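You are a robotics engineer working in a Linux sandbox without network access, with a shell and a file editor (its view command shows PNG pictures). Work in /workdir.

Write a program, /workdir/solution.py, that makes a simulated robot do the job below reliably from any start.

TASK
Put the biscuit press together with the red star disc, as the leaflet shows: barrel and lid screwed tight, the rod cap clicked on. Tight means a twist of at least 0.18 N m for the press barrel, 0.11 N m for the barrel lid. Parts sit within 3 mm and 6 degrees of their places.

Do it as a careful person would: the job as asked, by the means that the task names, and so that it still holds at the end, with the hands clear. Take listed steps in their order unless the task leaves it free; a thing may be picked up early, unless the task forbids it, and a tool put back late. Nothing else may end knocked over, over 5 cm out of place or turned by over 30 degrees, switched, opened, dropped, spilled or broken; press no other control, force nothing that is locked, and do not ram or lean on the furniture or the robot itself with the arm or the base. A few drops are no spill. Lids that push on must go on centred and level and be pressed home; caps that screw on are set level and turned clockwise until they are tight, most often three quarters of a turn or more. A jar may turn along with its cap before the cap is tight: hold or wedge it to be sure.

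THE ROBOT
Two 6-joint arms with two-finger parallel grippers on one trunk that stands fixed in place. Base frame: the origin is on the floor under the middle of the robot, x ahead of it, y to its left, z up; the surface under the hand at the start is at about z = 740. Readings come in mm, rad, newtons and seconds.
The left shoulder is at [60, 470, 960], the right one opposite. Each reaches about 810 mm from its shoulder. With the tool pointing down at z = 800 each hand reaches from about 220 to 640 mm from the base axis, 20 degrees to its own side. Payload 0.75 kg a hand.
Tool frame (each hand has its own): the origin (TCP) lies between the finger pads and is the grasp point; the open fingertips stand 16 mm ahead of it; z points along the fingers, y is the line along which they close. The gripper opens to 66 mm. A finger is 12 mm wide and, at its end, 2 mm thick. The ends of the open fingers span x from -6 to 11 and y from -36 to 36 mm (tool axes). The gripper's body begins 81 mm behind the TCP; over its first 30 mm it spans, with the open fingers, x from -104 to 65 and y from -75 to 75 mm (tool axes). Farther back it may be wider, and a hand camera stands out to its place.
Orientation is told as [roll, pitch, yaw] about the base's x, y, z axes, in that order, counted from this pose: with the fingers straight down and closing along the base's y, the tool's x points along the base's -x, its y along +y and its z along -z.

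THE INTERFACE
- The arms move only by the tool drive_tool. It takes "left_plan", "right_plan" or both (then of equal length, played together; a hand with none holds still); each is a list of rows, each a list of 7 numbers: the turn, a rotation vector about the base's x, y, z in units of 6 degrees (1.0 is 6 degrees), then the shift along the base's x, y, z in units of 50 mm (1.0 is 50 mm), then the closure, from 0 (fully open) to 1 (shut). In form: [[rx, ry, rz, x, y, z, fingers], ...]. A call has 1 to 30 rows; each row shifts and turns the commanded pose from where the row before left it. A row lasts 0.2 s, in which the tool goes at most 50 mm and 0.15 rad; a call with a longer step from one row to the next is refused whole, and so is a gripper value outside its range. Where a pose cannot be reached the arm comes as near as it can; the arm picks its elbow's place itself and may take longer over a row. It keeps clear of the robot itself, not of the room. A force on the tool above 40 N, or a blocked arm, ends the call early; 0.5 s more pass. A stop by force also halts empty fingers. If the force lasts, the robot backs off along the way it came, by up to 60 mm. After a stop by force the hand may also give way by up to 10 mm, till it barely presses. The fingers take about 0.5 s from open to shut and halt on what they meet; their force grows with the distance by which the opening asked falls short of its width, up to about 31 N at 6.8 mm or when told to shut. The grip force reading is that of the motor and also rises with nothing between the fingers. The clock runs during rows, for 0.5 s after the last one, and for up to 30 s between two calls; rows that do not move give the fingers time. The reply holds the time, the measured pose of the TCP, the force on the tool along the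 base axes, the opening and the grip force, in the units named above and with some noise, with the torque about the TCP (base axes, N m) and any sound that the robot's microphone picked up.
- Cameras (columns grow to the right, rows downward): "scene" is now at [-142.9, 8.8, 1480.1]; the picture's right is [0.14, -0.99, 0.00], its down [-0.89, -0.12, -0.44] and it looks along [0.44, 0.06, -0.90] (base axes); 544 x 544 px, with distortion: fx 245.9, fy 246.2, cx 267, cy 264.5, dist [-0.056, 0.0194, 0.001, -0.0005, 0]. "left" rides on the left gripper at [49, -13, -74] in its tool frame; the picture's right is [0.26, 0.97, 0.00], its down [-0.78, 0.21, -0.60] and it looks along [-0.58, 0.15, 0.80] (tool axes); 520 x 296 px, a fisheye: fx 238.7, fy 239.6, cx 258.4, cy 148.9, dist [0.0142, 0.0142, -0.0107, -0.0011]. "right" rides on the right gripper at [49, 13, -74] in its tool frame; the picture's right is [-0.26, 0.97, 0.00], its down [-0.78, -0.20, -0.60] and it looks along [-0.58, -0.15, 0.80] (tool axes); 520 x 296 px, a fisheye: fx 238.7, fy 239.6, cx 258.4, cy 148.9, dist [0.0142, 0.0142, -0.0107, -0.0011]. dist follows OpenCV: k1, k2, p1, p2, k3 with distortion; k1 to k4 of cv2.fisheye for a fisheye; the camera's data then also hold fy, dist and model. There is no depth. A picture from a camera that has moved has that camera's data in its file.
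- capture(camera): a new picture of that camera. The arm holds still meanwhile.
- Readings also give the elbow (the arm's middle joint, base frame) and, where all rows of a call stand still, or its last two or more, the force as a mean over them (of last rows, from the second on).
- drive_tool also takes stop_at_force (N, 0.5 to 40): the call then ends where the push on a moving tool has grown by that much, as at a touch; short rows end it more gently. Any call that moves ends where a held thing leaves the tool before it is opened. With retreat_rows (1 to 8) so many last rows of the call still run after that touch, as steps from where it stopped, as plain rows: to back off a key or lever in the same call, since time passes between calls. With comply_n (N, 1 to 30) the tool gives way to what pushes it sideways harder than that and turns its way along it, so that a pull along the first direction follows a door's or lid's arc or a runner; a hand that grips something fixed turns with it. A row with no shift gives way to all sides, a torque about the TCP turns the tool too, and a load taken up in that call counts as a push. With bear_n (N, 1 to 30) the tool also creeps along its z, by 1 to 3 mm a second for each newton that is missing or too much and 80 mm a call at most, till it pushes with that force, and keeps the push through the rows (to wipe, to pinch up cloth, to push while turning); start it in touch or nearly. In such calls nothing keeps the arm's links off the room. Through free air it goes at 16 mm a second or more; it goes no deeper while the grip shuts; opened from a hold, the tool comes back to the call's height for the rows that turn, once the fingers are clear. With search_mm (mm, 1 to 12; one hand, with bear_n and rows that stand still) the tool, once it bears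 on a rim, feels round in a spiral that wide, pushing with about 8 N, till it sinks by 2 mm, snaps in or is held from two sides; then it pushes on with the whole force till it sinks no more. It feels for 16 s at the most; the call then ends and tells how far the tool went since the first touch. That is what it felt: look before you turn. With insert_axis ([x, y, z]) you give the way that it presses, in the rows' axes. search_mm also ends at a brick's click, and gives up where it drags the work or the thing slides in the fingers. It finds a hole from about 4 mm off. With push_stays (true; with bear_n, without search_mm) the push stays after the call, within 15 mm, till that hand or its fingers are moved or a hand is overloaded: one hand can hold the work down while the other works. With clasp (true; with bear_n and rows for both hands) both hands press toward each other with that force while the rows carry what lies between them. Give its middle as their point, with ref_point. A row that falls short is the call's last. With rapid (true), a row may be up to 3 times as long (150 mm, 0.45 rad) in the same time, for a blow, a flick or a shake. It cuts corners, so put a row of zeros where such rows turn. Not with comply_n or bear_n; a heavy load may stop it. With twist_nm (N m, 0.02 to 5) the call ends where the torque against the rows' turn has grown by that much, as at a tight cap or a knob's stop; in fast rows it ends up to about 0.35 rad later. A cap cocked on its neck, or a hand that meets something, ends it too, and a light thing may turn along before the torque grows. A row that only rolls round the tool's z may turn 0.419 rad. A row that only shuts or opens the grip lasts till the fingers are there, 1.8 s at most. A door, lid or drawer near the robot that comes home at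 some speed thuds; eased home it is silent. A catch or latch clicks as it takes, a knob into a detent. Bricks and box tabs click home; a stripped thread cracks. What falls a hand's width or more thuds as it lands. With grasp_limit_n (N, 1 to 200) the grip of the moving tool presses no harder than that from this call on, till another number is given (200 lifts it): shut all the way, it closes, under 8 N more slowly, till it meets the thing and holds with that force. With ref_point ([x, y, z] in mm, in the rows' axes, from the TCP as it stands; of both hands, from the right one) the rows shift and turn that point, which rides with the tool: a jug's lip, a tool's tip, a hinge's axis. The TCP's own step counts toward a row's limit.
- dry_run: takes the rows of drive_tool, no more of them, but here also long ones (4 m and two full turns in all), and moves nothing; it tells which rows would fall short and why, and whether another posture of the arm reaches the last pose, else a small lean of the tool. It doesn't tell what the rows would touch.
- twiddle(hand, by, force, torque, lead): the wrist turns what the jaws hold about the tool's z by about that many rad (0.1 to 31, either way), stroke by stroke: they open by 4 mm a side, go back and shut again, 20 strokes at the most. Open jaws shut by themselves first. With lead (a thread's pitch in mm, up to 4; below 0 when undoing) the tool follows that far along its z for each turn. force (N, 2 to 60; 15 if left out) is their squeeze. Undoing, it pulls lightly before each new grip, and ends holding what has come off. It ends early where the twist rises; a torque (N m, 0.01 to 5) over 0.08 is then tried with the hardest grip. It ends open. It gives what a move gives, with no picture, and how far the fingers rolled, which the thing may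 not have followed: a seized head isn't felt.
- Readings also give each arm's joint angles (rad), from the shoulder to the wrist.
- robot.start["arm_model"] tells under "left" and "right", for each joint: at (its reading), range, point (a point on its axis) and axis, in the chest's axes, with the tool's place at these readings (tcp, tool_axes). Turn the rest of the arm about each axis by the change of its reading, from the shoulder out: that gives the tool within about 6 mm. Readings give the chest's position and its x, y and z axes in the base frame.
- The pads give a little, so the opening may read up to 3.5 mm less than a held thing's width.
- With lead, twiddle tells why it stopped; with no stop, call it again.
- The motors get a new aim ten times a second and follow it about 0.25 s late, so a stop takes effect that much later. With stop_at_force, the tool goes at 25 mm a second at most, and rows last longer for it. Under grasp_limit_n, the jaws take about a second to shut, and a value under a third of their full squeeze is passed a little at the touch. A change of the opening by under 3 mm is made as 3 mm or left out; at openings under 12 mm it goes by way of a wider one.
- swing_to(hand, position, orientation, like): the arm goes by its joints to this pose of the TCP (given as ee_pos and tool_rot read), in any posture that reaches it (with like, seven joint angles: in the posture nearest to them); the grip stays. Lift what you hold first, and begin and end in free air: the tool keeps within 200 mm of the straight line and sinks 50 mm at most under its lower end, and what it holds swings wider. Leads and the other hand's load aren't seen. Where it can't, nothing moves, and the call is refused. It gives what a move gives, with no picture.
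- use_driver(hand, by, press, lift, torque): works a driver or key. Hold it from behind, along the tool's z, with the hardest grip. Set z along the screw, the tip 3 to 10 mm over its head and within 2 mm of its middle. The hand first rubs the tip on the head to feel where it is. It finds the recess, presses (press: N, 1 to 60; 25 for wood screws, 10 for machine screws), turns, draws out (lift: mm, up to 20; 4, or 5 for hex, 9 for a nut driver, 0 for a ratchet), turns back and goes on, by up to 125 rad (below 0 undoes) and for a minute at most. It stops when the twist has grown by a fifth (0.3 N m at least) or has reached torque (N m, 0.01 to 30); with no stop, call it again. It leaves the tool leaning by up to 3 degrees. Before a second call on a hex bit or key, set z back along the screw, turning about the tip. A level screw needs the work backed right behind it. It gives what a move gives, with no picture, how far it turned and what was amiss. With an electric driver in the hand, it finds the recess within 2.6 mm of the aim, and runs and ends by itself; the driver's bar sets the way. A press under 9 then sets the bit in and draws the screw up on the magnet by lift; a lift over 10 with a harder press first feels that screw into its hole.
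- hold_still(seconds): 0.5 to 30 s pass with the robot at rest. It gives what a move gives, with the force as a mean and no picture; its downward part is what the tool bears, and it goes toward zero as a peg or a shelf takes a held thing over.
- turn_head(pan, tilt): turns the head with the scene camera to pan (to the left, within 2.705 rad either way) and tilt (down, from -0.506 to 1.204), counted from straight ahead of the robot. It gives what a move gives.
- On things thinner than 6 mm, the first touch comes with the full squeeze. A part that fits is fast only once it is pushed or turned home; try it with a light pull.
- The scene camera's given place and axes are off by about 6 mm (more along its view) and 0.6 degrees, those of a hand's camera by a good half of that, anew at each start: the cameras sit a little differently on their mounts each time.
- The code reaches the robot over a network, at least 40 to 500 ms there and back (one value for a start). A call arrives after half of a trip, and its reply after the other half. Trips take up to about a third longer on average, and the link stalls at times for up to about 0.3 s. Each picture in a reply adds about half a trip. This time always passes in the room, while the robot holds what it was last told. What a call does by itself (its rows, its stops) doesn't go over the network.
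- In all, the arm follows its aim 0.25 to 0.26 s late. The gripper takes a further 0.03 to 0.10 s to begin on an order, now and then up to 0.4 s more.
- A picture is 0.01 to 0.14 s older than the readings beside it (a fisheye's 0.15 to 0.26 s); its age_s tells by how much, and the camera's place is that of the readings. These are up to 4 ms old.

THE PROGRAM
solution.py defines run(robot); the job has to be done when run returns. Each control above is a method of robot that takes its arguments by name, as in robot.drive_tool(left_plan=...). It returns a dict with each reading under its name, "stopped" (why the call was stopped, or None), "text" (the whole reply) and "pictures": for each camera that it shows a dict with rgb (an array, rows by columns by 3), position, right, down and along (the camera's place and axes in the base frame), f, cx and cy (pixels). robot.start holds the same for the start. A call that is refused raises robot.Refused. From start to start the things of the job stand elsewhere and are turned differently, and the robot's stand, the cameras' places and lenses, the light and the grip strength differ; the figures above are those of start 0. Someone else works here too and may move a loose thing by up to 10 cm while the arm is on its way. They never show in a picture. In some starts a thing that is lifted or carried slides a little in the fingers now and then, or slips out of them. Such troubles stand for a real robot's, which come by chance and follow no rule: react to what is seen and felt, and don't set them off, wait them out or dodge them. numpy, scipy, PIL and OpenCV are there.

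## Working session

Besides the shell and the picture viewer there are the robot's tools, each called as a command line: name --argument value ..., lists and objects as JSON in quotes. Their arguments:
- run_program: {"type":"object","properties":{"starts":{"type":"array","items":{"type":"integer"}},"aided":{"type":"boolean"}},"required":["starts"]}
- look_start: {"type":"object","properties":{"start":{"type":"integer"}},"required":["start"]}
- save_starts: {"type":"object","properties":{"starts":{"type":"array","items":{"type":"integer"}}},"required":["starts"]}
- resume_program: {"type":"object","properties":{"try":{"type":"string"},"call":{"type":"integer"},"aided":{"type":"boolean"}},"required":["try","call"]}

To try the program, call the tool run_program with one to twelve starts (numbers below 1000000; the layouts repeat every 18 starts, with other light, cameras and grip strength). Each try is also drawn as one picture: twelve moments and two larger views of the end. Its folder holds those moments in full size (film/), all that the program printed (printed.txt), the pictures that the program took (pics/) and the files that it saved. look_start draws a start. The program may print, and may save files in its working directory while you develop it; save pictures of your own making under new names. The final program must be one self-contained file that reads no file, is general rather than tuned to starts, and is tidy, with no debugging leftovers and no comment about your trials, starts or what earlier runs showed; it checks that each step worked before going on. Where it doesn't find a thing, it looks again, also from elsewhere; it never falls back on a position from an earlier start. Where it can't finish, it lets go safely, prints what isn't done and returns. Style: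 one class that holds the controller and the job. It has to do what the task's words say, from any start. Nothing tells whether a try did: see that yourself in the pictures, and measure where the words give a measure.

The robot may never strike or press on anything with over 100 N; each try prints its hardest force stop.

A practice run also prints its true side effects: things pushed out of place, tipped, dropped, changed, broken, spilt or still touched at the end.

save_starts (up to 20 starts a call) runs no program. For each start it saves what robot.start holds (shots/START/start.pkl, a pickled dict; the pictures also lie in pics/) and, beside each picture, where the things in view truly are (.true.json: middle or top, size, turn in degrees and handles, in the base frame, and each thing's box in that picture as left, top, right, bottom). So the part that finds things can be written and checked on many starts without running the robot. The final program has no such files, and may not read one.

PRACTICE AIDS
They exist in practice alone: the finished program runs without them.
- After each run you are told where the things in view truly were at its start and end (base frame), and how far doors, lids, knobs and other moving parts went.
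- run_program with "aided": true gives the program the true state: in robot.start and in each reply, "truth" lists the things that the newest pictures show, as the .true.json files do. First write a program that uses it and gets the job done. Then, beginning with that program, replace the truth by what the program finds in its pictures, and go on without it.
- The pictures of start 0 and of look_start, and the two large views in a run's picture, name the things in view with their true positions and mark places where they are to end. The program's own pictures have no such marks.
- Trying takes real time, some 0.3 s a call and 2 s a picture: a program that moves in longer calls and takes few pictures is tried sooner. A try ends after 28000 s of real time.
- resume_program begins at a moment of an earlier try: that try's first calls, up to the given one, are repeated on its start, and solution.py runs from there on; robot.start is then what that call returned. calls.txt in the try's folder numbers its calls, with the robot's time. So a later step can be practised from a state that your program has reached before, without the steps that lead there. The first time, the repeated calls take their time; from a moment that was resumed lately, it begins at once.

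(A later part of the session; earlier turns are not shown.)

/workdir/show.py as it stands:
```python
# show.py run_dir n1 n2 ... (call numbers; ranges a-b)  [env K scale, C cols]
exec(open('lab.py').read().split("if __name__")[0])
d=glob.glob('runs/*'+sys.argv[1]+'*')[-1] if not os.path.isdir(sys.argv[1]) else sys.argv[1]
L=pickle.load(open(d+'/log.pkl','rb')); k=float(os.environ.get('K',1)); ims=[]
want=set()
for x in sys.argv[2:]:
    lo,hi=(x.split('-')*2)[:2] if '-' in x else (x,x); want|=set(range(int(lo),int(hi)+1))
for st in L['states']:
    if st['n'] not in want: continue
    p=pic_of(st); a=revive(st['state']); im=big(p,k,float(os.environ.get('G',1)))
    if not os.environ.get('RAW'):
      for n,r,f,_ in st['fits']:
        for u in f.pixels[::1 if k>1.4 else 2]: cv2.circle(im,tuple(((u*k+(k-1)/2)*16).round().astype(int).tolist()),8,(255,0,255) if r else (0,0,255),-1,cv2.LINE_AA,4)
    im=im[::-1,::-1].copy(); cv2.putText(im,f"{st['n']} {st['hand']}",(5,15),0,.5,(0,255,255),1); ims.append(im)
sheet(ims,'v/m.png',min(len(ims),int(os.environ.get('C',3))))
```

run_program --starts '[120,121,122,123,124,125,126,127,128,129,130,131]'

```text
start 120: the program ran to its end; ended at 1556 s after 601 calls; force stops 0; side effects: none; picture: runs/037_start120/film.png
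truly, at the start (base frame, mm): biscuit press foot ring middle [319.0, 87.0, 760.0], turned 72.0 degrees; red star disc middle [299.0, 293.0, 760.0], turned -87.0 degrees; piston middle [462.0, 384.0, 767.0], turned 87.0 degrees; plunger rod middle [400.0, -210.0, 827.0], turned -89.0 degrees; wooden palm grip middle [359.0, -243.0, 760.0], turned 179.0 degrees; press barrel middle [386.0, 281.0, 773.0], turned 4.0 degrees; barrel lid middle [434.0, -80.0, 758.0], turned -62.0 degrees; rod cap middle [321.0, -154.0, 756.0], turned -174.0 degrees; yellow round disc middle [303.0, 228.0, 760.0], turned -87.0 degrees; parts board middle [359.0, 296.0, 748.0], turned -87.0 degrees; parts board middle [344.0, -156.0, 759.0], turned -89.0 degrees; blue flower disc middle [295.0, 358.0, 760.0], turned -87.0 degrees; leaflet middle [592.0, 44.0, 873.0], turned -90.0 degrees
truly, at the end (base frame, mm): biscuit press foot ring middle [292.0, 53.0, 760.0], turned 170.0 degrees; plunger rod middle [292.0, 53.0, 861.0], turned 118.0 degrees; wooden palm grip middle [292.0, 53.0, 919.0], turned -100.0 degrees; press barrel middle [292.0, 53.0, 818.0], turned 49.0 degrees; barrel lid middle [292.0, 53.0, 866.0], turned 106.0 degrees; rod cap middle [292.0, 53.0, 939.0], turned 151.0 degrees; blue flower disc middle [295.0, 358.0, 760.0], turned -87.0 degrees; yellow round disc middle [303.0, 228.0, 760.0], turned -87.0 degrees; parts board middle [359.0, 296.0, 748.0], turned -87.0 degrees; parts board middle [344.0, -156.0, 759.0], turned -89.0 degrees

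start 121: the program ran to its end; ended at 1412 s after 615 calls; force stops 0; side effects: none; picture: runs/037_start121/film.png
truly, at the start (base frame, mm): biscuit press foot ring middle [397.0, -25.0, 760.0], turned 106.0 degrees; red star disc middle [340.0, 240.0, 760.0], turned -90.0 degrees; piston middle [519.0, 297.0, 765.0], turned -81.0 degrees; plunger rod middle [455.0, -255.0, 827.0], turned -90.0 degrees; wooden palm grip middle [390.0, -280.0, 760.0], turned -83.0 degrees; press barrel middle [426.0, 346.0, 772.0], turned 45.0 degrees; barrel lid middle [460.0, -189.0, 758.0], turned 66.0 degrees; rod cap middle [277.0, -278.0, 750.0], turned 80.0 degrees; yellow round disc middle [340.0, 175.0, 760.0], turned -90.0 degrees; parts board middle [400.0, 240.0, 748.0], turned -90.0 degrees; blue flower disc middle [340.0, 305.0, 760.0], turned -90.0 degrees; parts board middle [400.0, -200.0, 759.0], turned -90.0 degrees; leaflet middle [661.0, -11.0, 873.0], turned -86.0 degrees
truly, at the end (base frame, mm): biscuit press foot ring middle [291.0, -25.0, 760.0], turned 87.0 degrees; plunger rod middle [291.0, -25.0, 861.0], turned 42.0 degrees; wooden palm grip middle [291.0, -24.0, 919.0], turned -173.0 degrees; press barrel middle [291.0, -25.0, 818.0], turned 83.0 degrees; barrel lid middle [291.0, -25.0, 866.0], turned 79.0 degrees; rod cap middle [291.0, -25.0, 939.0], turned 46.0 degrees; blue flower disc middle [340.0, 305.0, 760.0], turned -90.0 degrees; yellow round disc middle [340.0, 175.0, 760.0], turned -90.0 degrees; parts board middle [400.0, 240.0, 748.0], turned -90.0 degrees; parts board middle [400.0, -200.0, 759.0], turned -90.0 degrees

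start 122: the program ran to its end; ended at 1314 s after 577 calls; force stops 0; side effects: none; picture: runs/037_start122/film.png
truly, at the start (base frame, mm): biscuit press foot ring middle [371.0, 60.0, 760.0], turned 166.0 degrees; red star disc middle [330.0, 255.0, 760.0], turned -83.0 degrees; piston middle [428.0, 244.0, 767.0], turned 110.0 degrees; plunger rod middle [455.0, -255.0, 827.0], turned -90.0 degrees; wooden palm grip middle [373.0, -86.0, 757.0], turned -21.0 degrees; press barrel middle [462.0, 344.0, 773.0], turned -158.0 degrees; barrel lid middle [482.0, -175.0, 758.0], turned 101.0 degrees; rod cap middle [418.0, -299.0, 756.0], turned -77.0 degrees; parts board middle [400.0, -200.0, 759.0], turned -90.0 degrees; yellow round disc middle [338.0, 190.0, 760.0], turned -83.0 degrees; parts board middle [390.0, 262.0, 748.0], turned -83.0 degrees; blue flower disc middle [322.0, 319.0, 760.0], turned -83.0 degrees; leaflet middle [653.0, 51.0, 873.0], turned -87.0 degrees
truly, at the end (base frame, mm): biscuit press foot ring middle [315.0, 19.0, 760.0], turned 27.0 degrees; plunger rod middle [315.0, 18.0, 861.0], turned 173.0 degrees; wooden palm grip middle [315.0, 19.0, 919.0], turned -70.0 degrees; press barrel middle [315.0, 19.0, 818.0], turned 119.0 degrees; barrel lid middle [315.0, 19.0, 866.0], turned 35.0 degrees; rod cap middle [315.0, 18.0, 939.0], turned -60.0 degrees; blue flower disc middle [322.0, 319.0, 760.0], turned -83.0 degrees; yellow round disc middle [338.0, 190.0, 760.0], turned -83.0 degrees; parts board middle [390.0, 262.0, 748.0], turned -83.0 degrees; parts board middle [400.0, -200.0, 759.0], turned -90.0 degrees

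start 123: the program ran to its end; ended at 1146 s after 557 calls; force stops 0; side effects: none; picture: runs/037_start123/film.png
truly, at the start (base frame, mm): biscuit press foot ring middle [400.0, 8.0, 760.0], turned -15.0 degrees; red star disc middle [343.0, 195.0, 760.0], turned -91.0 degrees; piston middle [491.0, 310.0, 764.0], turned -25.0 degrees; plunger rod middle [455.0, -305.0, 827.0], turned -90.0 degrees; wooden palm grip middle [323.0, -180.0, 760.0], turned 61.0 degrees; press barrel middle [502.0, 203.0, 773.0], turned -114.0 degrees; barrel lid middle [496.0, -121.0, 754.0], turned -15.0 degrees; rod cap middle [412.0, -339.0, 756.0], turned -68.0 degrees; yellow round disc middle [341.0, 130.0, 760.0], turned -91.0 degrees; parts board middle [403.0, 193.0, 748.0], turned -91.0 degrees; blue flower disc middle [344.0, 260.0, 760.0], turned -91.0 degrees; parts board middle [400.0, -250.0, 759.0], turned -90.0 degrees; leaflet middle [660.0, -30.0, 873.0], turned -90.0 degrees
truly, at the end (base frame, mm): biscuit press foot ring middle [300.0, -12.0, 760.0], turned -152.0 degrees; plunger rod middle [300.0, -12.0, 861.0], turned 102.0 degrees; wooden palm grip middle [300.0, -12.0, 919.0], turned 48.0 degrees; press barrel middle [300.0, -12.0, 818.0], turned 86.0 degrees; barrel lid middle [300.0, -12.0, 866.0], turned 80.0 degrees; rod cap middle [300.0, -12.0, 939.0], turned 36.0 degrees; blue flower disc middle [344.0, 259.0, 760.0], turned -91.0 degrees; parts board middle [400.0, -250.0, 759.0], turned -90.0 degrees; parts board middle [403.0, 193.0, 748.0], turned -91.0 degrees; yellow round disc middle [341.0, 130.0, 760.0], turned -91.0 degrees

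start 124: the program ran to its end; ended at 1235 s after 588 calls; force stops 0; side effects: none; picture: runs/037_start124/film.png
truly, at the start (base frame, mm): biscuit press foot ring middle [381.0, 54.0, 760.0], turned 129.0 degrees; red star disc middle [290.0, 240.0, 760.0], turned -90.0 degrees; piston middle [360.0, 263.0, 767.0], turned -62.0 degrees; plunger rod middle [410.0, -252.0, 827.0], turned -91.0 degrees; wooden palm grip middle [287.0, -113.0, 760.0], turned -48.0 degrees; press barrel middle [465.0, 202.0, 770.0], turned -75.0 degrees; barrel lid middle [458.0, -72.0, 754.0], turned 112.0 degrees; rod cap middle [431.0, -206.0, 756.0], turned -175.0 degrees; yellow round disc middle [290.0, 175.0, 760.0], turned -90.0 degrees; parts board middle [350.0, 240.0, 748.0], turned -90.0 degrees; blue flower disc middle [290.0, 305.0, 760.0], turned -90.0 degrees; parts board middle [356.0, -196.0, 759.0], turned -91.0 degrees; leaflet middle [610.0, 20.0, 873.0], turned -90.0 degrees
truly, at the end (base frame, mm): biscuit press foot ring middle [296.0, -21.0, 760.0], turned -69.0 degrees; plunger rod middle [296.0, -21.0, 861.0], turned 81.0 degrees; wooden palm grip middle [296.0, -21.0, 919.0], turned -108.0 degrees; press barrel middle [296.0, -21.0, 818.0], turned 68.0 degrees; barrel lid middle [296.0, -21.0, 866.0], turned -144.0 degrees; rod cap middle [296.0, -21.0, 939.0], turned -144.0 degrees; blue flower disc middle [290.0, 305.0, 760.0], turned -90.0 degrees; parts board middle [350.0, 240.0, 748.0], turned -90.0 degrees; yellow round disc middle [290.0, 175.0, 760.0], turned -90.0 degrees; parts board middle [356.0, -196.0, 759.0], turned -91.0 degrees

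start 125: the program ran to its end; ended at 1449 s after 620 calls; force stops 0; side effects: none; picture: runs/037_start125/film.png
truly, at the start (base frame, mm): biscuit press foot ring middle [373.0, 42.0, 760.0], turned 136.0 degrees; red star disc middle [340.0, 240.0, 760.0], turned -90.0 degrees; piston middle [522.0, 324.0, 764.0], turned 107.0 degrees; plunger rod middle [466.0, -248.0, 827.0], turned -83.0 degrees; wooden palm grip middle [340.0, -132.0, 760.0], turned -47.0 degrees; press barrel middle [424.0, 199.0, 773.0], turned 25.0 degrees; barrel lid middle [482.0, -148.0, 758.0], turned -144.0 degrees; rod cap middle [413.0, -238.0, 756.0], turned -146.0 degrees; yellow round disc middle [340.0, 175.0, 760.0], turned -90.0 degrees; blue flower disc middle [340.0, 305.0, 760.0], turned -90.0 degrees; parts board middle [405.0, -200.0, 759.0], turned -83.0 degrees; parts board middle [400.0, 240.0, 748.0], turned -90.0 degrees; leaflet middle [661.0, -14.0, 873.0], turned -96.0 degrees
truly, at the end (base frame, mm): biscuit press foot ring middle [300.0, 24.0, 760.0], turned -54.0 degrees; plunger rod middle [300.0, 23.0, 861.0], turned 122.0 degrees; wooden palm grip middle [300.0, 23.0, 919.0], turned -80.0 degrees; press barrel middle [300.0, 24.0, 818.0], turned 73.0 degrees; barrel lid middle [300.0, 24.0, 866.0], turned 84.0 degrees; rod cap middle [300.0, 23.0, 939.0], turned -94.0 degrees; blue flower disc middle [340.0, 305.0, 760.0], turned -90.0 degrees; yellow round disc middle [340.0, 175.0, 760.0], turned -90.0 degrees; parts board middle [400.0, 240.0, 748.0], turned -90.0 degrees; parts board middle [405.0, -200.0, 759.0], turned -83.0 degrees

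start 126: the program ran to its end; ended at 2186 s after 939 calls; force stops 0; side effects: none; picture: runs/037_start126/film.png
truly, at the start (base frame, mm): biscuit press foot ring middle [360.0, 102.0, 760.0], turned -166.0 degrees; red star disc middle [290.0, 290.0, 760.0], turned -90.0 degrees; piston middle [470.0, 222.0, 765.0], turned -105.0 degrees; plunger rod middle [405.0, -205.0, 827.0], turned -90.0 degrees; wooden palm grip middle [277.0, -72.0, 760.0], turned -72.0 degrees; press barrel middle [424.0, 386.0, 773.0], turned -26.0 degrees; barrel lid middle [427.0, -48.0, 758.0], turned -13.0 degrees; rod cap middle [361.0, -84.0, 756.0], turned -23.0 degrees; parts board middle [350.0, -150.0, 759.0], turned -90.0 degrees; yellow round disc middle [290.0, 225.0, 760.0], turned -90.0 degrees; parts board middle [350.0, 290.0, 748.0], turned -90.0 degrees; blue flower disc middle [290.0, 355.0, 760.0], turned -90.0 degrees; leaflet middle [610.0, 70.0, 873.0], turned -90.0 degrees
truly, at the end (base frame, mm): biscuit press foot ring middle [253.0, 136.0, 760.0], turned -152.0 degrees; red star disc middle [253.0, 137.0, 764.0], turned -90.0 degrees; piston middle [275.0, 95.0, 797.0], turned -171.0 degrees; plunger rod middle [309.0, 31.0, 778.0], turned -177.0 degrees; wooden palm grip middle [411.0, -318.0, 752.0], turned 141.0 degrees; press barrel middle [290.0, 67.0, 791.0], turned 73.0 degrees; barrel lid middle [338.0, -23.0, 765.0], turned 139.0 degrees; rod cap middle [361.0, -84.0, 756.0], turned -23.0 degrees; blue flower disc middle [290.0, 355.0, 760.0], turned -90.0 degrees; yellow round disc middle [290.0, 225.0, 760.0], turned -90.0 degrees; parts board middle [350.0, 290.0, 748.0], turned -90.0 degrees; parts board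 middle [350.0, -150.0, 759.0], turned -90.0 degrees
Stopped because the closed press can't be found. Not done: put on the grip, click on the cap.

start 127: the program ran to its end; ended at 1210 s after 600 calls; force stops 0; side effects: none; picture: runs/037_start127/film.png
truly, at the start (base frame, mm): biscuit press foot ring middle [440.0, 84.0, 760.0], turned -27.0 degrees; red star disc middle [390.0, 290.0, 760.0], turned -90.0 degrees; piston middle [492.0, 175.0, 764.0], turned 115.0 degrees; plunger rod middle [509.0, -228.0, 827.0], turned -91.0 degrees; wooden palm grip middle [381.0, -171.0, 760.0], turned -9.0 degrees; press barrel middle [564.0, 334.0, 772.0], turned -50.0 degrees; barrel lid middle [556.0, 88.0, 750.0], turned 164.0 degrees; rod cap middle [452.0, -242.0, 756.0], turned -6.0 degrees; yellow round disc middle [390.0, 225.0, 760.0], turned -90.0 degrees; blue flower disc middle [390.0, 355.0, 760.0], turned -90.0 degrees; parts board middle [450.0, 290.0, 748.0], turned -90.0 degrees; parts board middle [455.0, -172.0, 759.0], turned -91.0 degrees
truly, at the end (base frame, mm): biscuit press foot ring middle [306.0, 44.0, 760.0], turned 77.0 degrees; wooden palm grip middle [306.0, 44.0, 919.0], turned 68.0 degrees; press barrel middle [306.0, 44.0, 818.0], turned 31.0 degrees; barrel lid middle [306.0, 44.0, 866.0], turned -101.0 degrees; rod cap middle [306.0, 44.0, 939.0], turned 38.0 degrees; blue flower disc middle [390.0, 355.0, 760.0], turned -90.0 degrees; yellow round disc middle [390.0, 225.0, 760.0], turned -90.0 degrees; parts board middle [450.0, 290.0, 748.0], turned -90.0 degrees; parts board middle [455.0, -172.0, 759.0], turned -91.0 degrees

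start 128: the program ran to its end; ended at 1349 s after 636 calls; force stops 0; side effects: none; picture: runs/037_start128/film.png
truly, at the start (base frame, mm): biscuit press foot ring middle [497.0, -42.0, 760.0], turned 72.0 degrees; red star disc middle [424.0, 191.0, 760.0], turned -88.0 degrees; piston middle [603.0, 271.0, 764.0], turned 69.0 degrees; plunger rod middle [561.0, -321.0, 827.0], turned -92.0 degrees; wooden palm grip middle [468.0, -296.0, 760.0], turned 174.0 degrees; press barrel middle [495.0, 268.0, 773.0], turned 70.0 degrees; barrel lid middle [586.0, -173.0, 758.0], turned -45.0 degrees; rod cap middle [481.0, -147.0, 752.0], turned -177.0 degrees; yellow round disc middle [427.0, 126.0, 760.0], turned -88.0 degrees; blue flower disc middle [422.0, 256.0, 760.0], turned -88.0 degrees; parts board middle [509.0, -264.0, 759.0], turned -92.0 degrees; parts board middle [484.0, 193.0, 748.0], turned -88.0 degrees; leaflet middle [756.0, -19.0, 873.0], turned -90.0 degrees
truly, at the end (base frame, mm): biscuit press foot ring middle [350.0, 28.0, 760.0], turned -45.0 degrees; plunger rod middle [350.0, 28.0, 861.0], turned -83.0 degrees; wooden palm grip middle [350.0, 28.0, 919.0], turned 83.0 degrees; press barrel middle [350.0, 28.0, 818.0], turned 116.0 degrees; barrel lid middle [350.0, 28.0, 866.0], turned 62.0 degrees; rod cap middle [350.0, 28.0, 939.0], turned 172.0 degrees; blue flower disc middle [422.0, 256.0, 760.0], turned -88.0 degrees; yellow round disc middle [427.0, 126.0, 760.0], turned -88.0 degrees; parts board middle [509.0, -264.0, 759.0], turned -92.0 degrees; parts board middle [484.0, 193.0, 748.0], turned -88.0 degrees

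start 129: the program ran to its end; ended at 1278 s after 599 calls; force stops 0; side effects: none; picture: runs/037_start129/film.png
truly, at the start (base frame, mm): biscuit press foot ring middle [360.0, -16.0, 760.0], turned -42.0 degrees; red star disc middle [290.0, 249.0, 760.0], turned -87.0 degrees; piston middle [397.0, 174.0, 767.0], turned 94.0 degrees; plunger rod middle [413.0, -267.0, 827.0], turned -87.0 degrees; wooden palm grip middle [467.0, -305.0, 760.0], turned -109.0 degrees; press barrel middle [484.0, 379.0, 765.0], turned -79.0 degrees; barrel lid middle [459.0, -153.0, 758.0], turned 4.0 degrees; rod cap middle [381.0, -150.0, 756.0], turned 159.0 degrees; yellow round disc middle [293.0, 184.0, 760.0], turned -87.0 degrees; parts board middle [355.0, -214.0, 759.0], turned -87.0 degrees; parts board middle [349.0, 253.0, 748.0], turned -87.0 degrees; blue flower disc middle [286.0, 314.0, 760.0], turned -87.0 degrees; leaflet middle [610.0, 20.0, 873.0], turned -90.0 degrees
truly, at the end (base frame, mm): biscuit press foot ring middle [299.0, 18.0, 760.0], turned -102.0 degrees; plunger rod middle [299.0, 18.0, 861.0], turned 27.0 degrees; wooden palm grip middle [299.0, 18.0, 919.0], turned -174.0 degrees; press barrel middle [299.0, 18.0, 818.0], turned 97.0 degrees; barrel lid middle [299.0, 18.0, 866.0], turned 101.0 degrees; rod cap middle [299.0, 18.0, 939.0], turned 174.0 degrees; blue flower disc middle [286.0, 314.0, 760.0], turned -87.0 degrees; parts board middle [349.0, 253.0, 748.0], turned -87.0 degrees; yellow round disc middle [293.0, 184.0, 760.0], turned -87.0 degrees; parts board middle [355.0, -214.0, 759.0], turned -87.0 degrees

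start 130: the program ran to its end; ended at 1323 s after 577 calls; force stops 0; side effects: none; picture: runs/037_start130/film.png
truly, at the start (base frame, mm): biscuit press foot ring middle [422.0, 60.0, 760.0], turned -114.0 degrees; red star disc middle [390.0, 240.0, 760.0], turned -90.0 degrees; piston middle [559.0, 355.0, 764.0], turned 72.0 degrees; plunger rod middle [505.0, -255.0, 827.0], turned -90.0 degrees; wooden palm grip middle [356.0, -315.0, 757.0], turned -124.0 degrees; press barrel middle [534.0, 263.0, 773.0], turned -17.0 degrees; barrel lid middle [520.0, -60.0, 750.0], turned 45.0 degrees; rod cap middle [417.0, -304.0, 756.0], turned 32.0 degrees; yellow round disc middle [390.0, 175.0, 760.0], turned -90.0 degrees; parts board middle [450.0, 240.0, 748.0], turned -90.0 degrees; blue flower disc middle [390.0, 305.0, 760.0], turned -90.0 degrees; parts board middle [450.0, -200.0, 759.0], turned -90.0 degrees; leaflet middle [710.0, -78.0, 873.0], turned -93.0 degrees
truly, at the end (base frame, mm): biscuit press foot ring middle [291.0, -16.0, 760.0], turned 43.0 degrees; plunger rod middle [291.0, -16.0, 861.0], turned 172.0 degrees; wooden palm grip middle [291.0, -16.0, 919.0], turned -129.0 degrees; press barrel middle [291.0, -16.0, 818.0], turned 92.0 degrees; barrel lid middle [291.0, -16.0, 866.0], turned 176.0 degrees; rod cap middle [291.0, -16.0, 939.0], turned 61.0 degrees; blue flower disc middle [390.0, 305.0, 760.0], turned -90.0 degrees; yellow round disc middle [390.0, 175.0, 760.0], turned -90.0 degrees; parts board middle [450.0, 240.0, 748.0], turned -90.0 degrees; parts board middle [450.0, -200.0, 759.0], turned -90.0 degrees

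start 131: the program ran to its end; ended at 1363 s after 553 calls; force stops 0; side effects: none; picture: runs/037_start131/film.png
truly, at the start (base frame, mm): biscuit press foot ring middle [434.0, 29.0, 760.0], turned -135.0 degrees; red star disc middle [390.0, 240.0, 760.0], turned -90.0 degrees; piston middle [495.0, 195.0, 767.0], turned -90.0 degrees; plunger rod middle [505.0, -255.0, 827.0], turned -90.0 degrees; wooden palm grip middle [442.0, -240.0, 760.0], turned 10.0 degrees; press barrel middle [522.0, 311.0, 773.0], turned 73.0 degrees; barrel lid middle [534.0, -126.0, 758.0], turned 95.0 degrees; rod cap middle [370.0, -242.0, 756.0], turned -122.0 degrees; yellow round disc middle [390.0, 175.0, 760.0], turned -90.0 degrees; parts board middle [450.0, 240.0, 748.0], turned -90.0 degrees; blue flower disc middle [390.0, 305.0, 760.0], turned -90.0 degrees; parts board middle [450.0, -200.0, 759.0], turned -90.0 degrees; leaflet middle [699.0, -27.0, 873.0], turned -90.0 degrees
truly, at the end (base frame, mm): biscuit press foot ring middle [309.0, 30.0, 760.0], turned 59.0 degrees; plunger rod middle [309.0, 30.0, 861.0], turned 174.0 degrees; wooden palm grip middle [309.0, 30.0, 919.0], turned 54.0 degrees; press barrel middle [309.0, 30.0, 818.0], turned 87.0 degrees; barrel lid middle [309.0, 30.0, 866.0], turned -129.0 degrees; rod cap middle [309.0, 30.0, 939.0], turned -92.0 degrees; blue flower disc middle [390.0, 305.0, 760.0], turned -90.0 degrees; yellow round disc middle [390.0, 175.0, 760.0], turned -90.0 degrees; parts board middle [450.0, 240.0, 748.0], turned -90.0 degrees; parts board middle [450.0, -200.0, 759.0], turned -90.0 degrees
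```

```bash
cd /workdir; for d in runs/037_start*; do echo "== $d $(grep -c SETBACK $d/log.txt)"; grep -E 'SETBACK|RESTAGE|STOPPED|ODD|CRASH' $d/log.txt | cut -c1-110 | head -16; done
```

```text
== runs/037_start120 2
#309 t798 SETBACK fit_rod the rod doesn't sit right
#318 t840 SETBACK fit_rod the rod isn't as it was seen
== runs/037_start121 0
== runs/037_start122 0
== runs/037_start123 1
#16 t53 SETBACK fit_disc the ring isn't as it was seen
== runs/037_start124 0
#98 t215 RESTAGE barrel
== runs/037_start125 1
#575 t1339 SETBACK fit_cap the cap doesn't sit right
== runs/037_start126 14
#333 t738 SETBACK fit_barrel the barrel isn't screwed home
#335 t740 SETBACK fit_barrel the barrel isn't as it was seen
#481 t1048 SETBACK fit_rod the rod doesn't sit right
#489 t1081 SETBACK fit_rod the rod isn't as it was seen
#564 t1253 SETBACK fit_lid the open press doesn't show
#577 t1288 SETBACK fit_lid the open press doesn't show
#717 t1604 SETBACK fit_grip the closed press doesn't show
#748 t1686 SETBACK fit_grip the closed press can't be found
#778 t1765 SETBACK fit_grip the closed press can't be found
#808 t1843 SETBACK fit_grip the closed press can't be found
#838 t1921 SETBACK fit_grip the closed press can't be found
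#868 t2000 SETBACK fit_grip the closed press can't be found
#898 t2079 SETBACK fit_grip the closed press can't be found
#928 t2156 SETBACK fit_grip the closed press can't be found
#928 t2156 RESTAGE grip
== runs/037_start127 0
== runs/037_start128 5
  #26 drive_tool STOPPED stopped in row 9 (right hand): the held thing left the tool; the commanded pose is no
#29 t81 SETBACK fit_disc the ring isn't between the fingers
  #40 drive_tool STOPPED stopped in row 7 (right hand): the held thing left the tool; the commanded pose is no
#43 t106 SETBACK fit_disc the ring isn't between the fingers
  #83 drive_tool STOPPED stopped in row 15 (left hand): the held thing left the tool; the commanded pose is no
#83 t183 SETBACK fit_disc the left arm was stopped on its way
#86 t188 SETBACK fit_disc the disc isn't between the fingers
#132 t272 SETBACK fit_disc the disc stands aslant in the ring
== runs/037_start129 1
#247 t534 SETBACK fit_piston the piston isn't as it was seen
== runs/037_start130 0
== runs/037_start131 0
```

View /workdir/runs/037_start126/film.png

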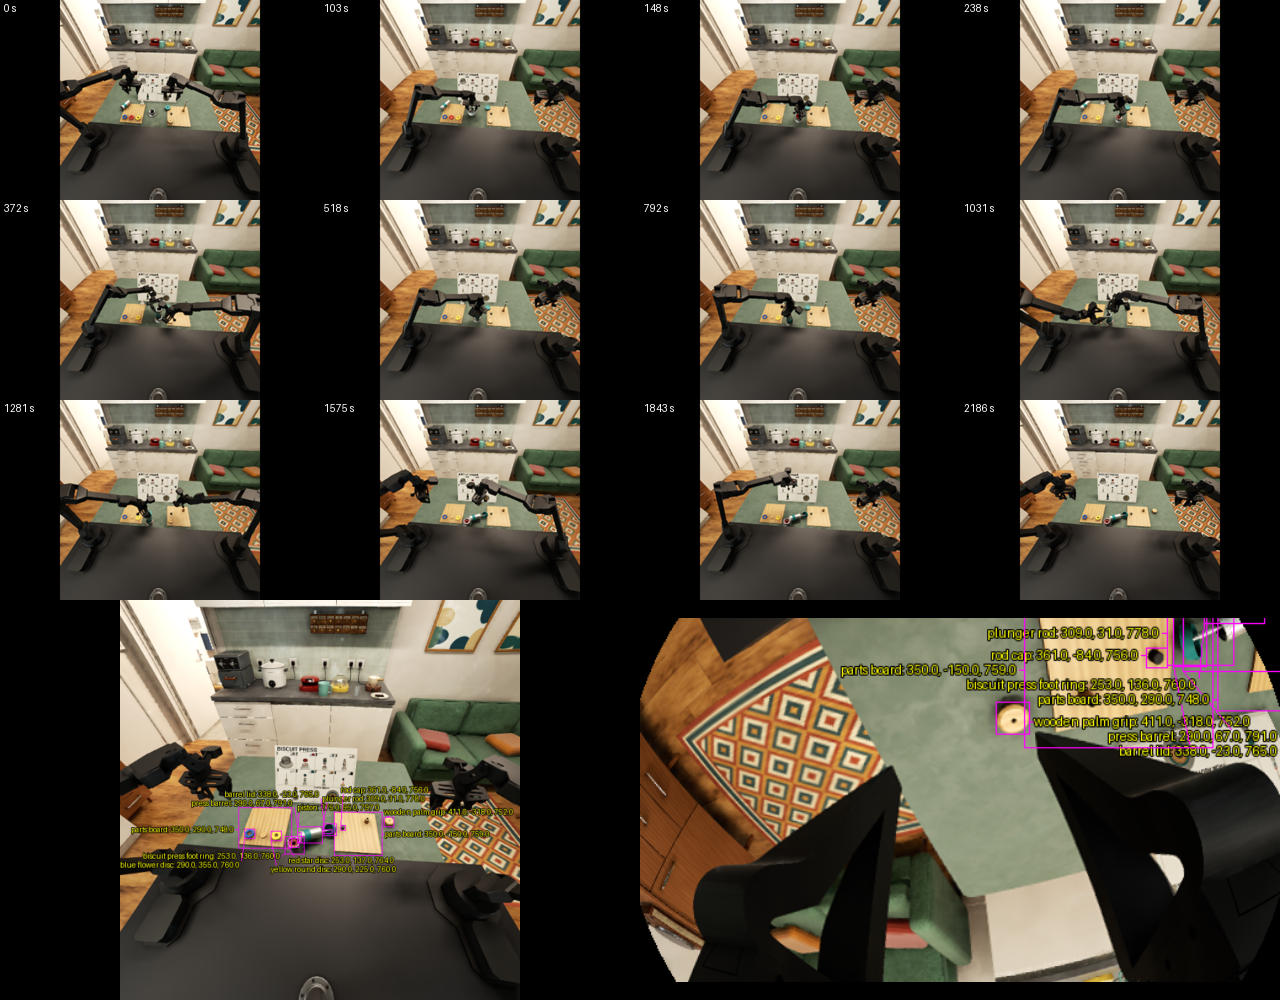

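```bash
cd /workdir; ls -l --time-style=+%H:%M runs/037_start*/log.txt | awk '{print $6,$7}' | tr '\n' ' '; echo; tail -qn1 runs/037_start*/log.txt | cut -c1-32 | tr '\n' ';'; echo; awk -F'[# ]+' '$2>=150 && $2<=400' runs/037_start126/log.txt | grep -E 'turned|confirm|SETB|sank|lowered|miss|CHECK|FIND|detected' | sed -E 's/ t[0-9]+//; s/\[\]$//' | cut -c1-105 | awk 'NR<=75'
```

```text
22:34 runs/037_start120/log.txt 22:28 runs/037_start121/log.txt 22:26 runs/037_start122/log.txt 22:23 runs/037_start123/log.txt 22:24 runs/037_start124/log.txt 22:29 runs/037_start125/log.txt 22:54 runs/037_start126/log.txt 22:25 runs/037_start127/log.txt 22:26 runs/037_start128/log.txt 22:27 runs/037_start129/log.txt 22:27 runs/037_start130/log.txt 22:27 runs/037_start131/log.txt 
real 2444 cpu 196 pics 135 error;real 2095 cpu 179 pics 145 error;real 2015 cpu 169 pics 128 error;real 1820 cpu 135 pics 127 error;real 1910 cpu 191 pics 135 error;real 2226 cpu 183 pics 144 error;real 3702 cpu 307 pics 257 error;real 1881 cpu 131 pics 134 error;real 1989 cpu 153 pics 137 error;real 2000 cpu 186 pics 140 error;real 2029 cpu 135 pics 127 error;real 2050 cpu 132 pics 125 error;
#161 confirm barrel 35 [ 0.3 -0.4 26.7] 1.28
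#177 turned -1.51 0.1 6.46 [305.7, 39.4, 870.2] [0.0, 1.1, 11.2] 
#178 turned -0.41 0.11 9.52 [304.3, 39.3, 869.1] [0.4, 0.3, 13.9] 
#179 turned 0.68 0.17 15.33 [304.6, 40.4, 867.8] [1.0, -1.8, 13.2] 
#181 turned 0.89 0.13 10.69 [304.4, 40.4, 867.7] [-1.1, 1.3, 13.4] 
#183 turned 1.08 0.11 20.75 [304.5, 40.7, 866.2] [0.0, -0.4, 21.9] 
#184 turned 2.18 0.13 15.73 [304.4, 40.9, 865.5] [0.8, 0.0, 19.3] 
#186 turned 2.38 0.16 14.3 [304.1, 41.3, 863.8] [1.7, -1.8, 22.2] 
#188 turned 2.58 0.15 16.33 [301.6, 42.3, 853.1] [2.3, -3.5, 21.3] 
#199 turned -2.41 0.12 12.38 [302.8, 46.7, 854.8] [2.3, -2.0, 17.2] 
#200 turned -2.21 0.07 10.97 [303.2, 48.5, 850.0] [3.6, -5.0, 15.1] 
#201 turned -1.11 0.08 13.68 [301.1, 48.7, 846.6] [1.2, -1.2, 10.4] 
#202 turned -0.01 0.1 11.96 [297.9, 49.4, 844.8] [0.7, -0.1, 12.5] 
#203 turned 1.09 0.18 12.14 [298.8, 52.0, 843.2] [-1.0, 0.9, 11.8] 
#204 turned 1.28 0.2 16.99 [299.2, 52.4, 843.1] [0.0, 1.6, 10.7] 
#205 turned 1.48 0.18 21.49 [299.3, 52.5, 843.0] [1.1, 1.0, 13.9] 
#206 turned 1.69 0.15 14.49 [299.6, 52.2, 842.6] [0.6, 1.1, 10.8] 
#207 turned 1.88 0.16 18.61 [300.1, 52.2, 842.4] [2.5, -0.8, 11.5] 
#208 turned 2.09 0.19 15.33 [299.8, 52.3, 841.9] [2.0, -0.9, 14.4] 
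#209 turned 2.29 0.15 12.39 [299.8, 52.6, 841.4] [2.0, 0.1, 11.5] 
#210 turned 2.48 0.22 16.76 [299.6, 52.3, 841.2] [1.6, -0.2, 11.8] 
#222 turned -2.42 0.17 16.14 [303.5, 56.3, 860.0] [3.5, -4.4, 24.6] 
#223 turned -2.22 0.23 17.46 [303.4, 56.3, 859.6] [3.0, -3.6, 24.1] 
#224 turned -2.02 0.2 14.36 [303.3, 56.6, 859.4] [2.0, -2.5, 21.4] 
#225 turned -1.82 0.22 16.22 [302.8, 56.6, 858.9] [3.5, -3.9, 18.8] 
#226 turned -1.62 0.21 16.61 [302.3, 56.7, 857.5] [3.2, -5.4, 19.3] 
#227 turned -1.41 0.14 10.76 [301.9, 57.3, 856.4] [1.0, -1.3, 17.5] 
#228 turned -1.22 0.15 17.31 [300.9, 56.7, 855.5] [2.9, -4.3, 16.9] 
#229 turned -1.02 0.12 14.22 [300.2, 56.6, 854.8] [0.5, -2.8, 16.0] 
#230 turned -0.82 0.22 19.38 [298.9, 56.6, 854.0] [1.3, -4.5, 18.3] 
#231 turned -0.62 0.24 15.99 [299.1, 56.9, 853.7] [1.8, -3.0, 17.9] 
#232 turned -0.41 0.15 8.41 [298.6, 57.7, 853.5] [-1.1, -0.9, 18.9] 
#244 turned -2.44 0.23 25.01 [293.4, 65.5, 860.6] [2.0, -3.2, 23.2] 
#245 turned -2.24 0.3 30.79 [292.4, 66.1, 860.3] [1.5, -2.1, 23.7] 
#256 turned -2.42 0.21 17.36 [288.5, 68.9, 860.2] [0.4, -1.3, 22.0] 
#257 turned -2.22 0.19 19.72 [288.5, 69.2, 859.7] [1.8, -1.8, 23.5] 
#258 turned -2.02 0.2 19.91 [288.2, 69.3, 859.0] [2.4, -2.9, 22.8] 
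#259 turned -1.82 0.16 16.94 [287.7, 70.0, 858.1] [1.5, -2.0, 20.9] 
#260 turned -1.62 0.17 16.54 [287.6, 70.5, 855.8] [3.1, -3.7, 22.0] 
#272 turned -2.43 0.21 25.85 [285.1, 75.8, 856.6] [4.5, -4.7, 24.5] 
#273 turned -2.23 0.25 23.83 [284.5, 76.1, 856.0] [2.3, -5.4, 20.6] 
#274 turned -2.03 0.22 26.55 [284.3, 76.8, 855.2] [3.0, -3.7, 17.9] 
#275 turned -1.83 0.23 26.59 [283.6, 76.9, 854.1] [2.6, -1.5, 17.5] 
#285 turned -2.42 0.18 19.55 [280.0, 80.2, 862.9] [2.2, -2.2, 17.5] 
#286 turned -2.22 0.14 19.14 [280.7, 81.0, 862.5] [3.3, -3.4, 17.8] 
#287 turned -2.02 0.21 17.3 [280.1, 81.3, 861.7] [1.4, -2.9, 18.2] 
#288 turned -1.82 0.23 22.21 [279.7, 81.7, 861.3] [1.1, -1.2, 17.6] 
#289 turned -1.63 0.24 26.09 [279.6, 81.7, 861.1] [2.0, -3.4, 18.4] 
#290 turned -1.42 0.17 14.47 [279.1, 81.4, 860.8] [2.1, -3.5, 18.0] 
#291 turned -1.22 0.11 17.5 [278.9, 81.6, 860.4] [1.2, -4.0, 17.7] 
#292 turned -0.11 0.1 10.85 [276.1, 81.5, 858.3] [-0.8, -0.8, 14.2] 
#293 turned 0.97 0.18 30.5 [278.3, 83.3, 857.1] [0.2, -0.5, 16.3] 
#294 turned 1.17 0.14 24.21 [278.6, 83.7, 856.9] [3.1, -2.4, 16.4] 
#295 turned 1.37 0.18 24.89 [278.6, 83.9, 857.0] [1.3, -1.4, 15.3] 
#296 turned 1.58 0.15 20.79 [278.4, 83.8, 856.9] [1.1, -1.3, 12.4] 
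#297 turned 1.78 0.22 22.28 [278.5, 83.6, 856.9] [1.4, 0.8, 13.6] 
#298 turned 1.98 0.21 18.59 [278.4, 83.6, 856.8] [1.2, 1.1, 16.3] 
#299 turned 2.19 0.14 12.51 [278.4, 83.7, 856.7] [1.0, 0.5, 13.8] 
#300 turned 2.39 0.1 12.4 [278.3, 83.8, 856.6] [1.5, -0.2, 13.8] 
#301 turned 2.6 0.08 15.62 [278.0, 83.8, 856.5] [0.8, -0.7, 15.9] 
#313 turned -1.51 0.17 22.04 [276.2, 91.9, 848.8] [3.6, -3.3, 14.9] 
#324 turned -2.4 0.0 -2.41 [271.9, 102.4, 854.3] [5.0, -4.9, 14.6] 
#325 turned -1.32 0.15 11.68 [269.2, 104.6, 850.4] [2.2, -3.0, 13.8] 
#326 turned -1.12 0.18 12.4 [268.7, 104.4, 850.1] [3.0, -2.7, 12.5] 
#327 turned -0.92 0.19 15.91 [268.1, 104.1, 849.7] [0.6, -0.1, 13.4] 
#328 turned -0.72 0.15 12.94 [267.6, 104.0, 849.4] [1.6, -2.9, 13.6] 
#329 turned -0.52 0.15 11.51 [267.0, 103.9, 849.3] [1.1, -4.0, 14.2] 
#330 turned -0.32 0.11 13.63 [266.1, 104.3, 849.1] [0.4, -1.6, 12.9] 
#331 turned 0.77 0.17 19.28 [265.9, 107.2, 846.7] [-0.9, 0.0, 14.4] 
#333 SETBACK fit_barrel the barrel isn't screwed home
#335 SETBACK fit_barrel the barrel isn't as it was seen
#354 turned -1.49 0.11 9.38 [268.0, 115.2, 873.1] [0.2, -0.2, 6.8] 
#356 turned -0.39 0.09 6.74 [266.9, 115.7, 870.9] [-0.2, -1.4, 13.5] 
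#357 turned 0.7 0.13 14.71 [267.9, 117.9, 867.6] [1.6, -0.9, 13.0] 
#359 turned 0.9 0.17 19.06 [268.4, 118.6, 867.3] [1.0, 1.2, 14.5] 
```

```bash
cd /workdir; awk -F'[# ]+' '$2>=60 && $2<=176' runs/037_start126/log.txt | grep -vE 'turned' | sed -E 's/ t[0-9]+//; s/\[\]$//' | cut -c1-135 | tail -48; RAW=1 K=1 C=3 python3 show.py 037_start126 100-176 | tail -1
```

```text
#66 miss [0.  0.4 1.5] 0.26
#67 sank disc 40 [-1.   0.4 39.6] [0.1, 0.2, 1.2] 
#68 sank disc 40 [-1.4  0.4 38.4] [-0.5, 0.3, 1.8] 
#71 r ring 0.45/349 d1.0,0.9 s1 | disc 0.50/66 d0.6,1.7 s2
#72 l ring 0.47/419 d0.7,0.6 s0 | disc 0.68/146 d0.9,0.9 s4
#72 miss [-0.2  0.5  2.9] 0.6
#75 sank disc 40 [-0.6  0.  39.2] [0.2, 0.2, 1.0] 
#76 sank disc 40 [-1.4 -0.2 38. ] [1.3, -1.0, 3.7] 
#79 plan ring left cost 0.0 lean 0 h 49 w 30 [-1.   0.6  1.3 -0.   1.2 -0.1]
#87 l ring 0.68/464 d2.0,0.6 s2
#90 l ring 0.66/564 d1.5,0.6 s1
#94 l ring 0.57/495 d1.1,0.5 s1
#95 red 0.9002134
#97 felt 26.75 
#101     ring est [302.8  30.4 760.1] tilt 0.1 rel [0. 0. 0.] true None
#101     disc est [302.8  30.4 764.1] tilt 0.1 rel [ 0.  0. 20.] true None
#101 CHECKPOINT fit_disc
#101 plan barrel left cost 1.3 lean 50 h 64 w 66.0 [ 0.2  0.1  2.6  1.5 -0.5 -1.2]
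#107 detected barrel 0.34 [388.  402.3 775.1] tilt 93
#107 plan barrel left cost 2.0 lean 60 h 64 w 66.0 [-0.2  0.9  1.  -0.1  1.9 -2.9]
#112 l barrel 0.42/489 d0.0,0.0 s0
#114 l barrel 0.32/548 d4.9,1.7 s3
#116 l barrel 0.28/642 d1.0,0.4 s1
#119 grip barrel at [-0.4  0.1  0.4] axis [ 49.4  -0.3 -29. ]
#120    width 45.1 32.6
#121 l barrel 0.29/893 d1.2,0.5 s2
#122 l barrel 0.30/866 d0.6,0.6 s1
#132 r ring 0.45/440 d1.7,0.8 s1 | disc 0.34/23 d0.2,0.2 s0 | barrel 0.43/290 d8.0,1.4 s10
#138 r ring 0.65/346 d3.8,1.2 s3 | barrel 0.46/534 d9.2,3.1 s149
#139 l ring 0.72/278 d4.0,1.0 s10 | disc? 0.19/25 d3.5,0.9 s0 | barrel 0.41/863 d7.0,2.4 s86
#139 miss [-1.9 -1.5 13.2] 0.65
#142 r ring 0.69/342 d0.4,1.0 s7 | barrel 0.36/525 d3.6,2.5 s13
#143 l ring 0.68/298 d3.4,1.2 s3 | barrel 0.41/865 d1.0,0.3 s2
#143 miss [ 0.2 -1.  -0.5] 0.72
#145 sank barrel 40 [-1.  -0.3 35.5] [-0.6, -0.1, 0.0] 
#146 lowered barrel 33 0 [ 0.9  0.9 32.9] [3.9, -4.7, -3.5] 
#150 l ring 0.65/324 d3.9,1.8 s7
#156 r ring 0.56/341 d0.8,1.0 s2
#158 l ring 0.50/291 d2.1,1.0 s1
#159 l ring 0.51/293 d1.4,0.4 s1 | barrel 0.18/493 d0.0,0.0 s0
#160 r ring 0.50/126 d2.6,0.2 s0 | barrel 0.34/119 d1.6,1.2 s2
#161 l ring 0.47/292 d1.5,0.4 s0 | barrel 0.38/414 d2.6,0.6 s0
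#161 confirm barrel 35 [ 0.3 -0.4 26.7] 1.28
#161 plan barrel left cost 0.1 lean 0 h 88 w 66.0 [-1.   0.5  1.2 -0.   1.4 -0.8]
#164 l ring 0.42/189 d0.8,0.8 s1 | barrel 0.59/382 d5.6,2.3 s7
#166 l ring 0.45/232 d1.0,0.6 s0 | barrel 0.56/473 d3.2,0.7 s2
#170 l ring 0.39/250 d0.9,0.6 s1 | barrel 0.43/609 d1.2,0.1 s0
#171 l ring 0.63/299 d1.6,0.7 s1 | barrel 0.35/627 d1.8,0.7 s13
```

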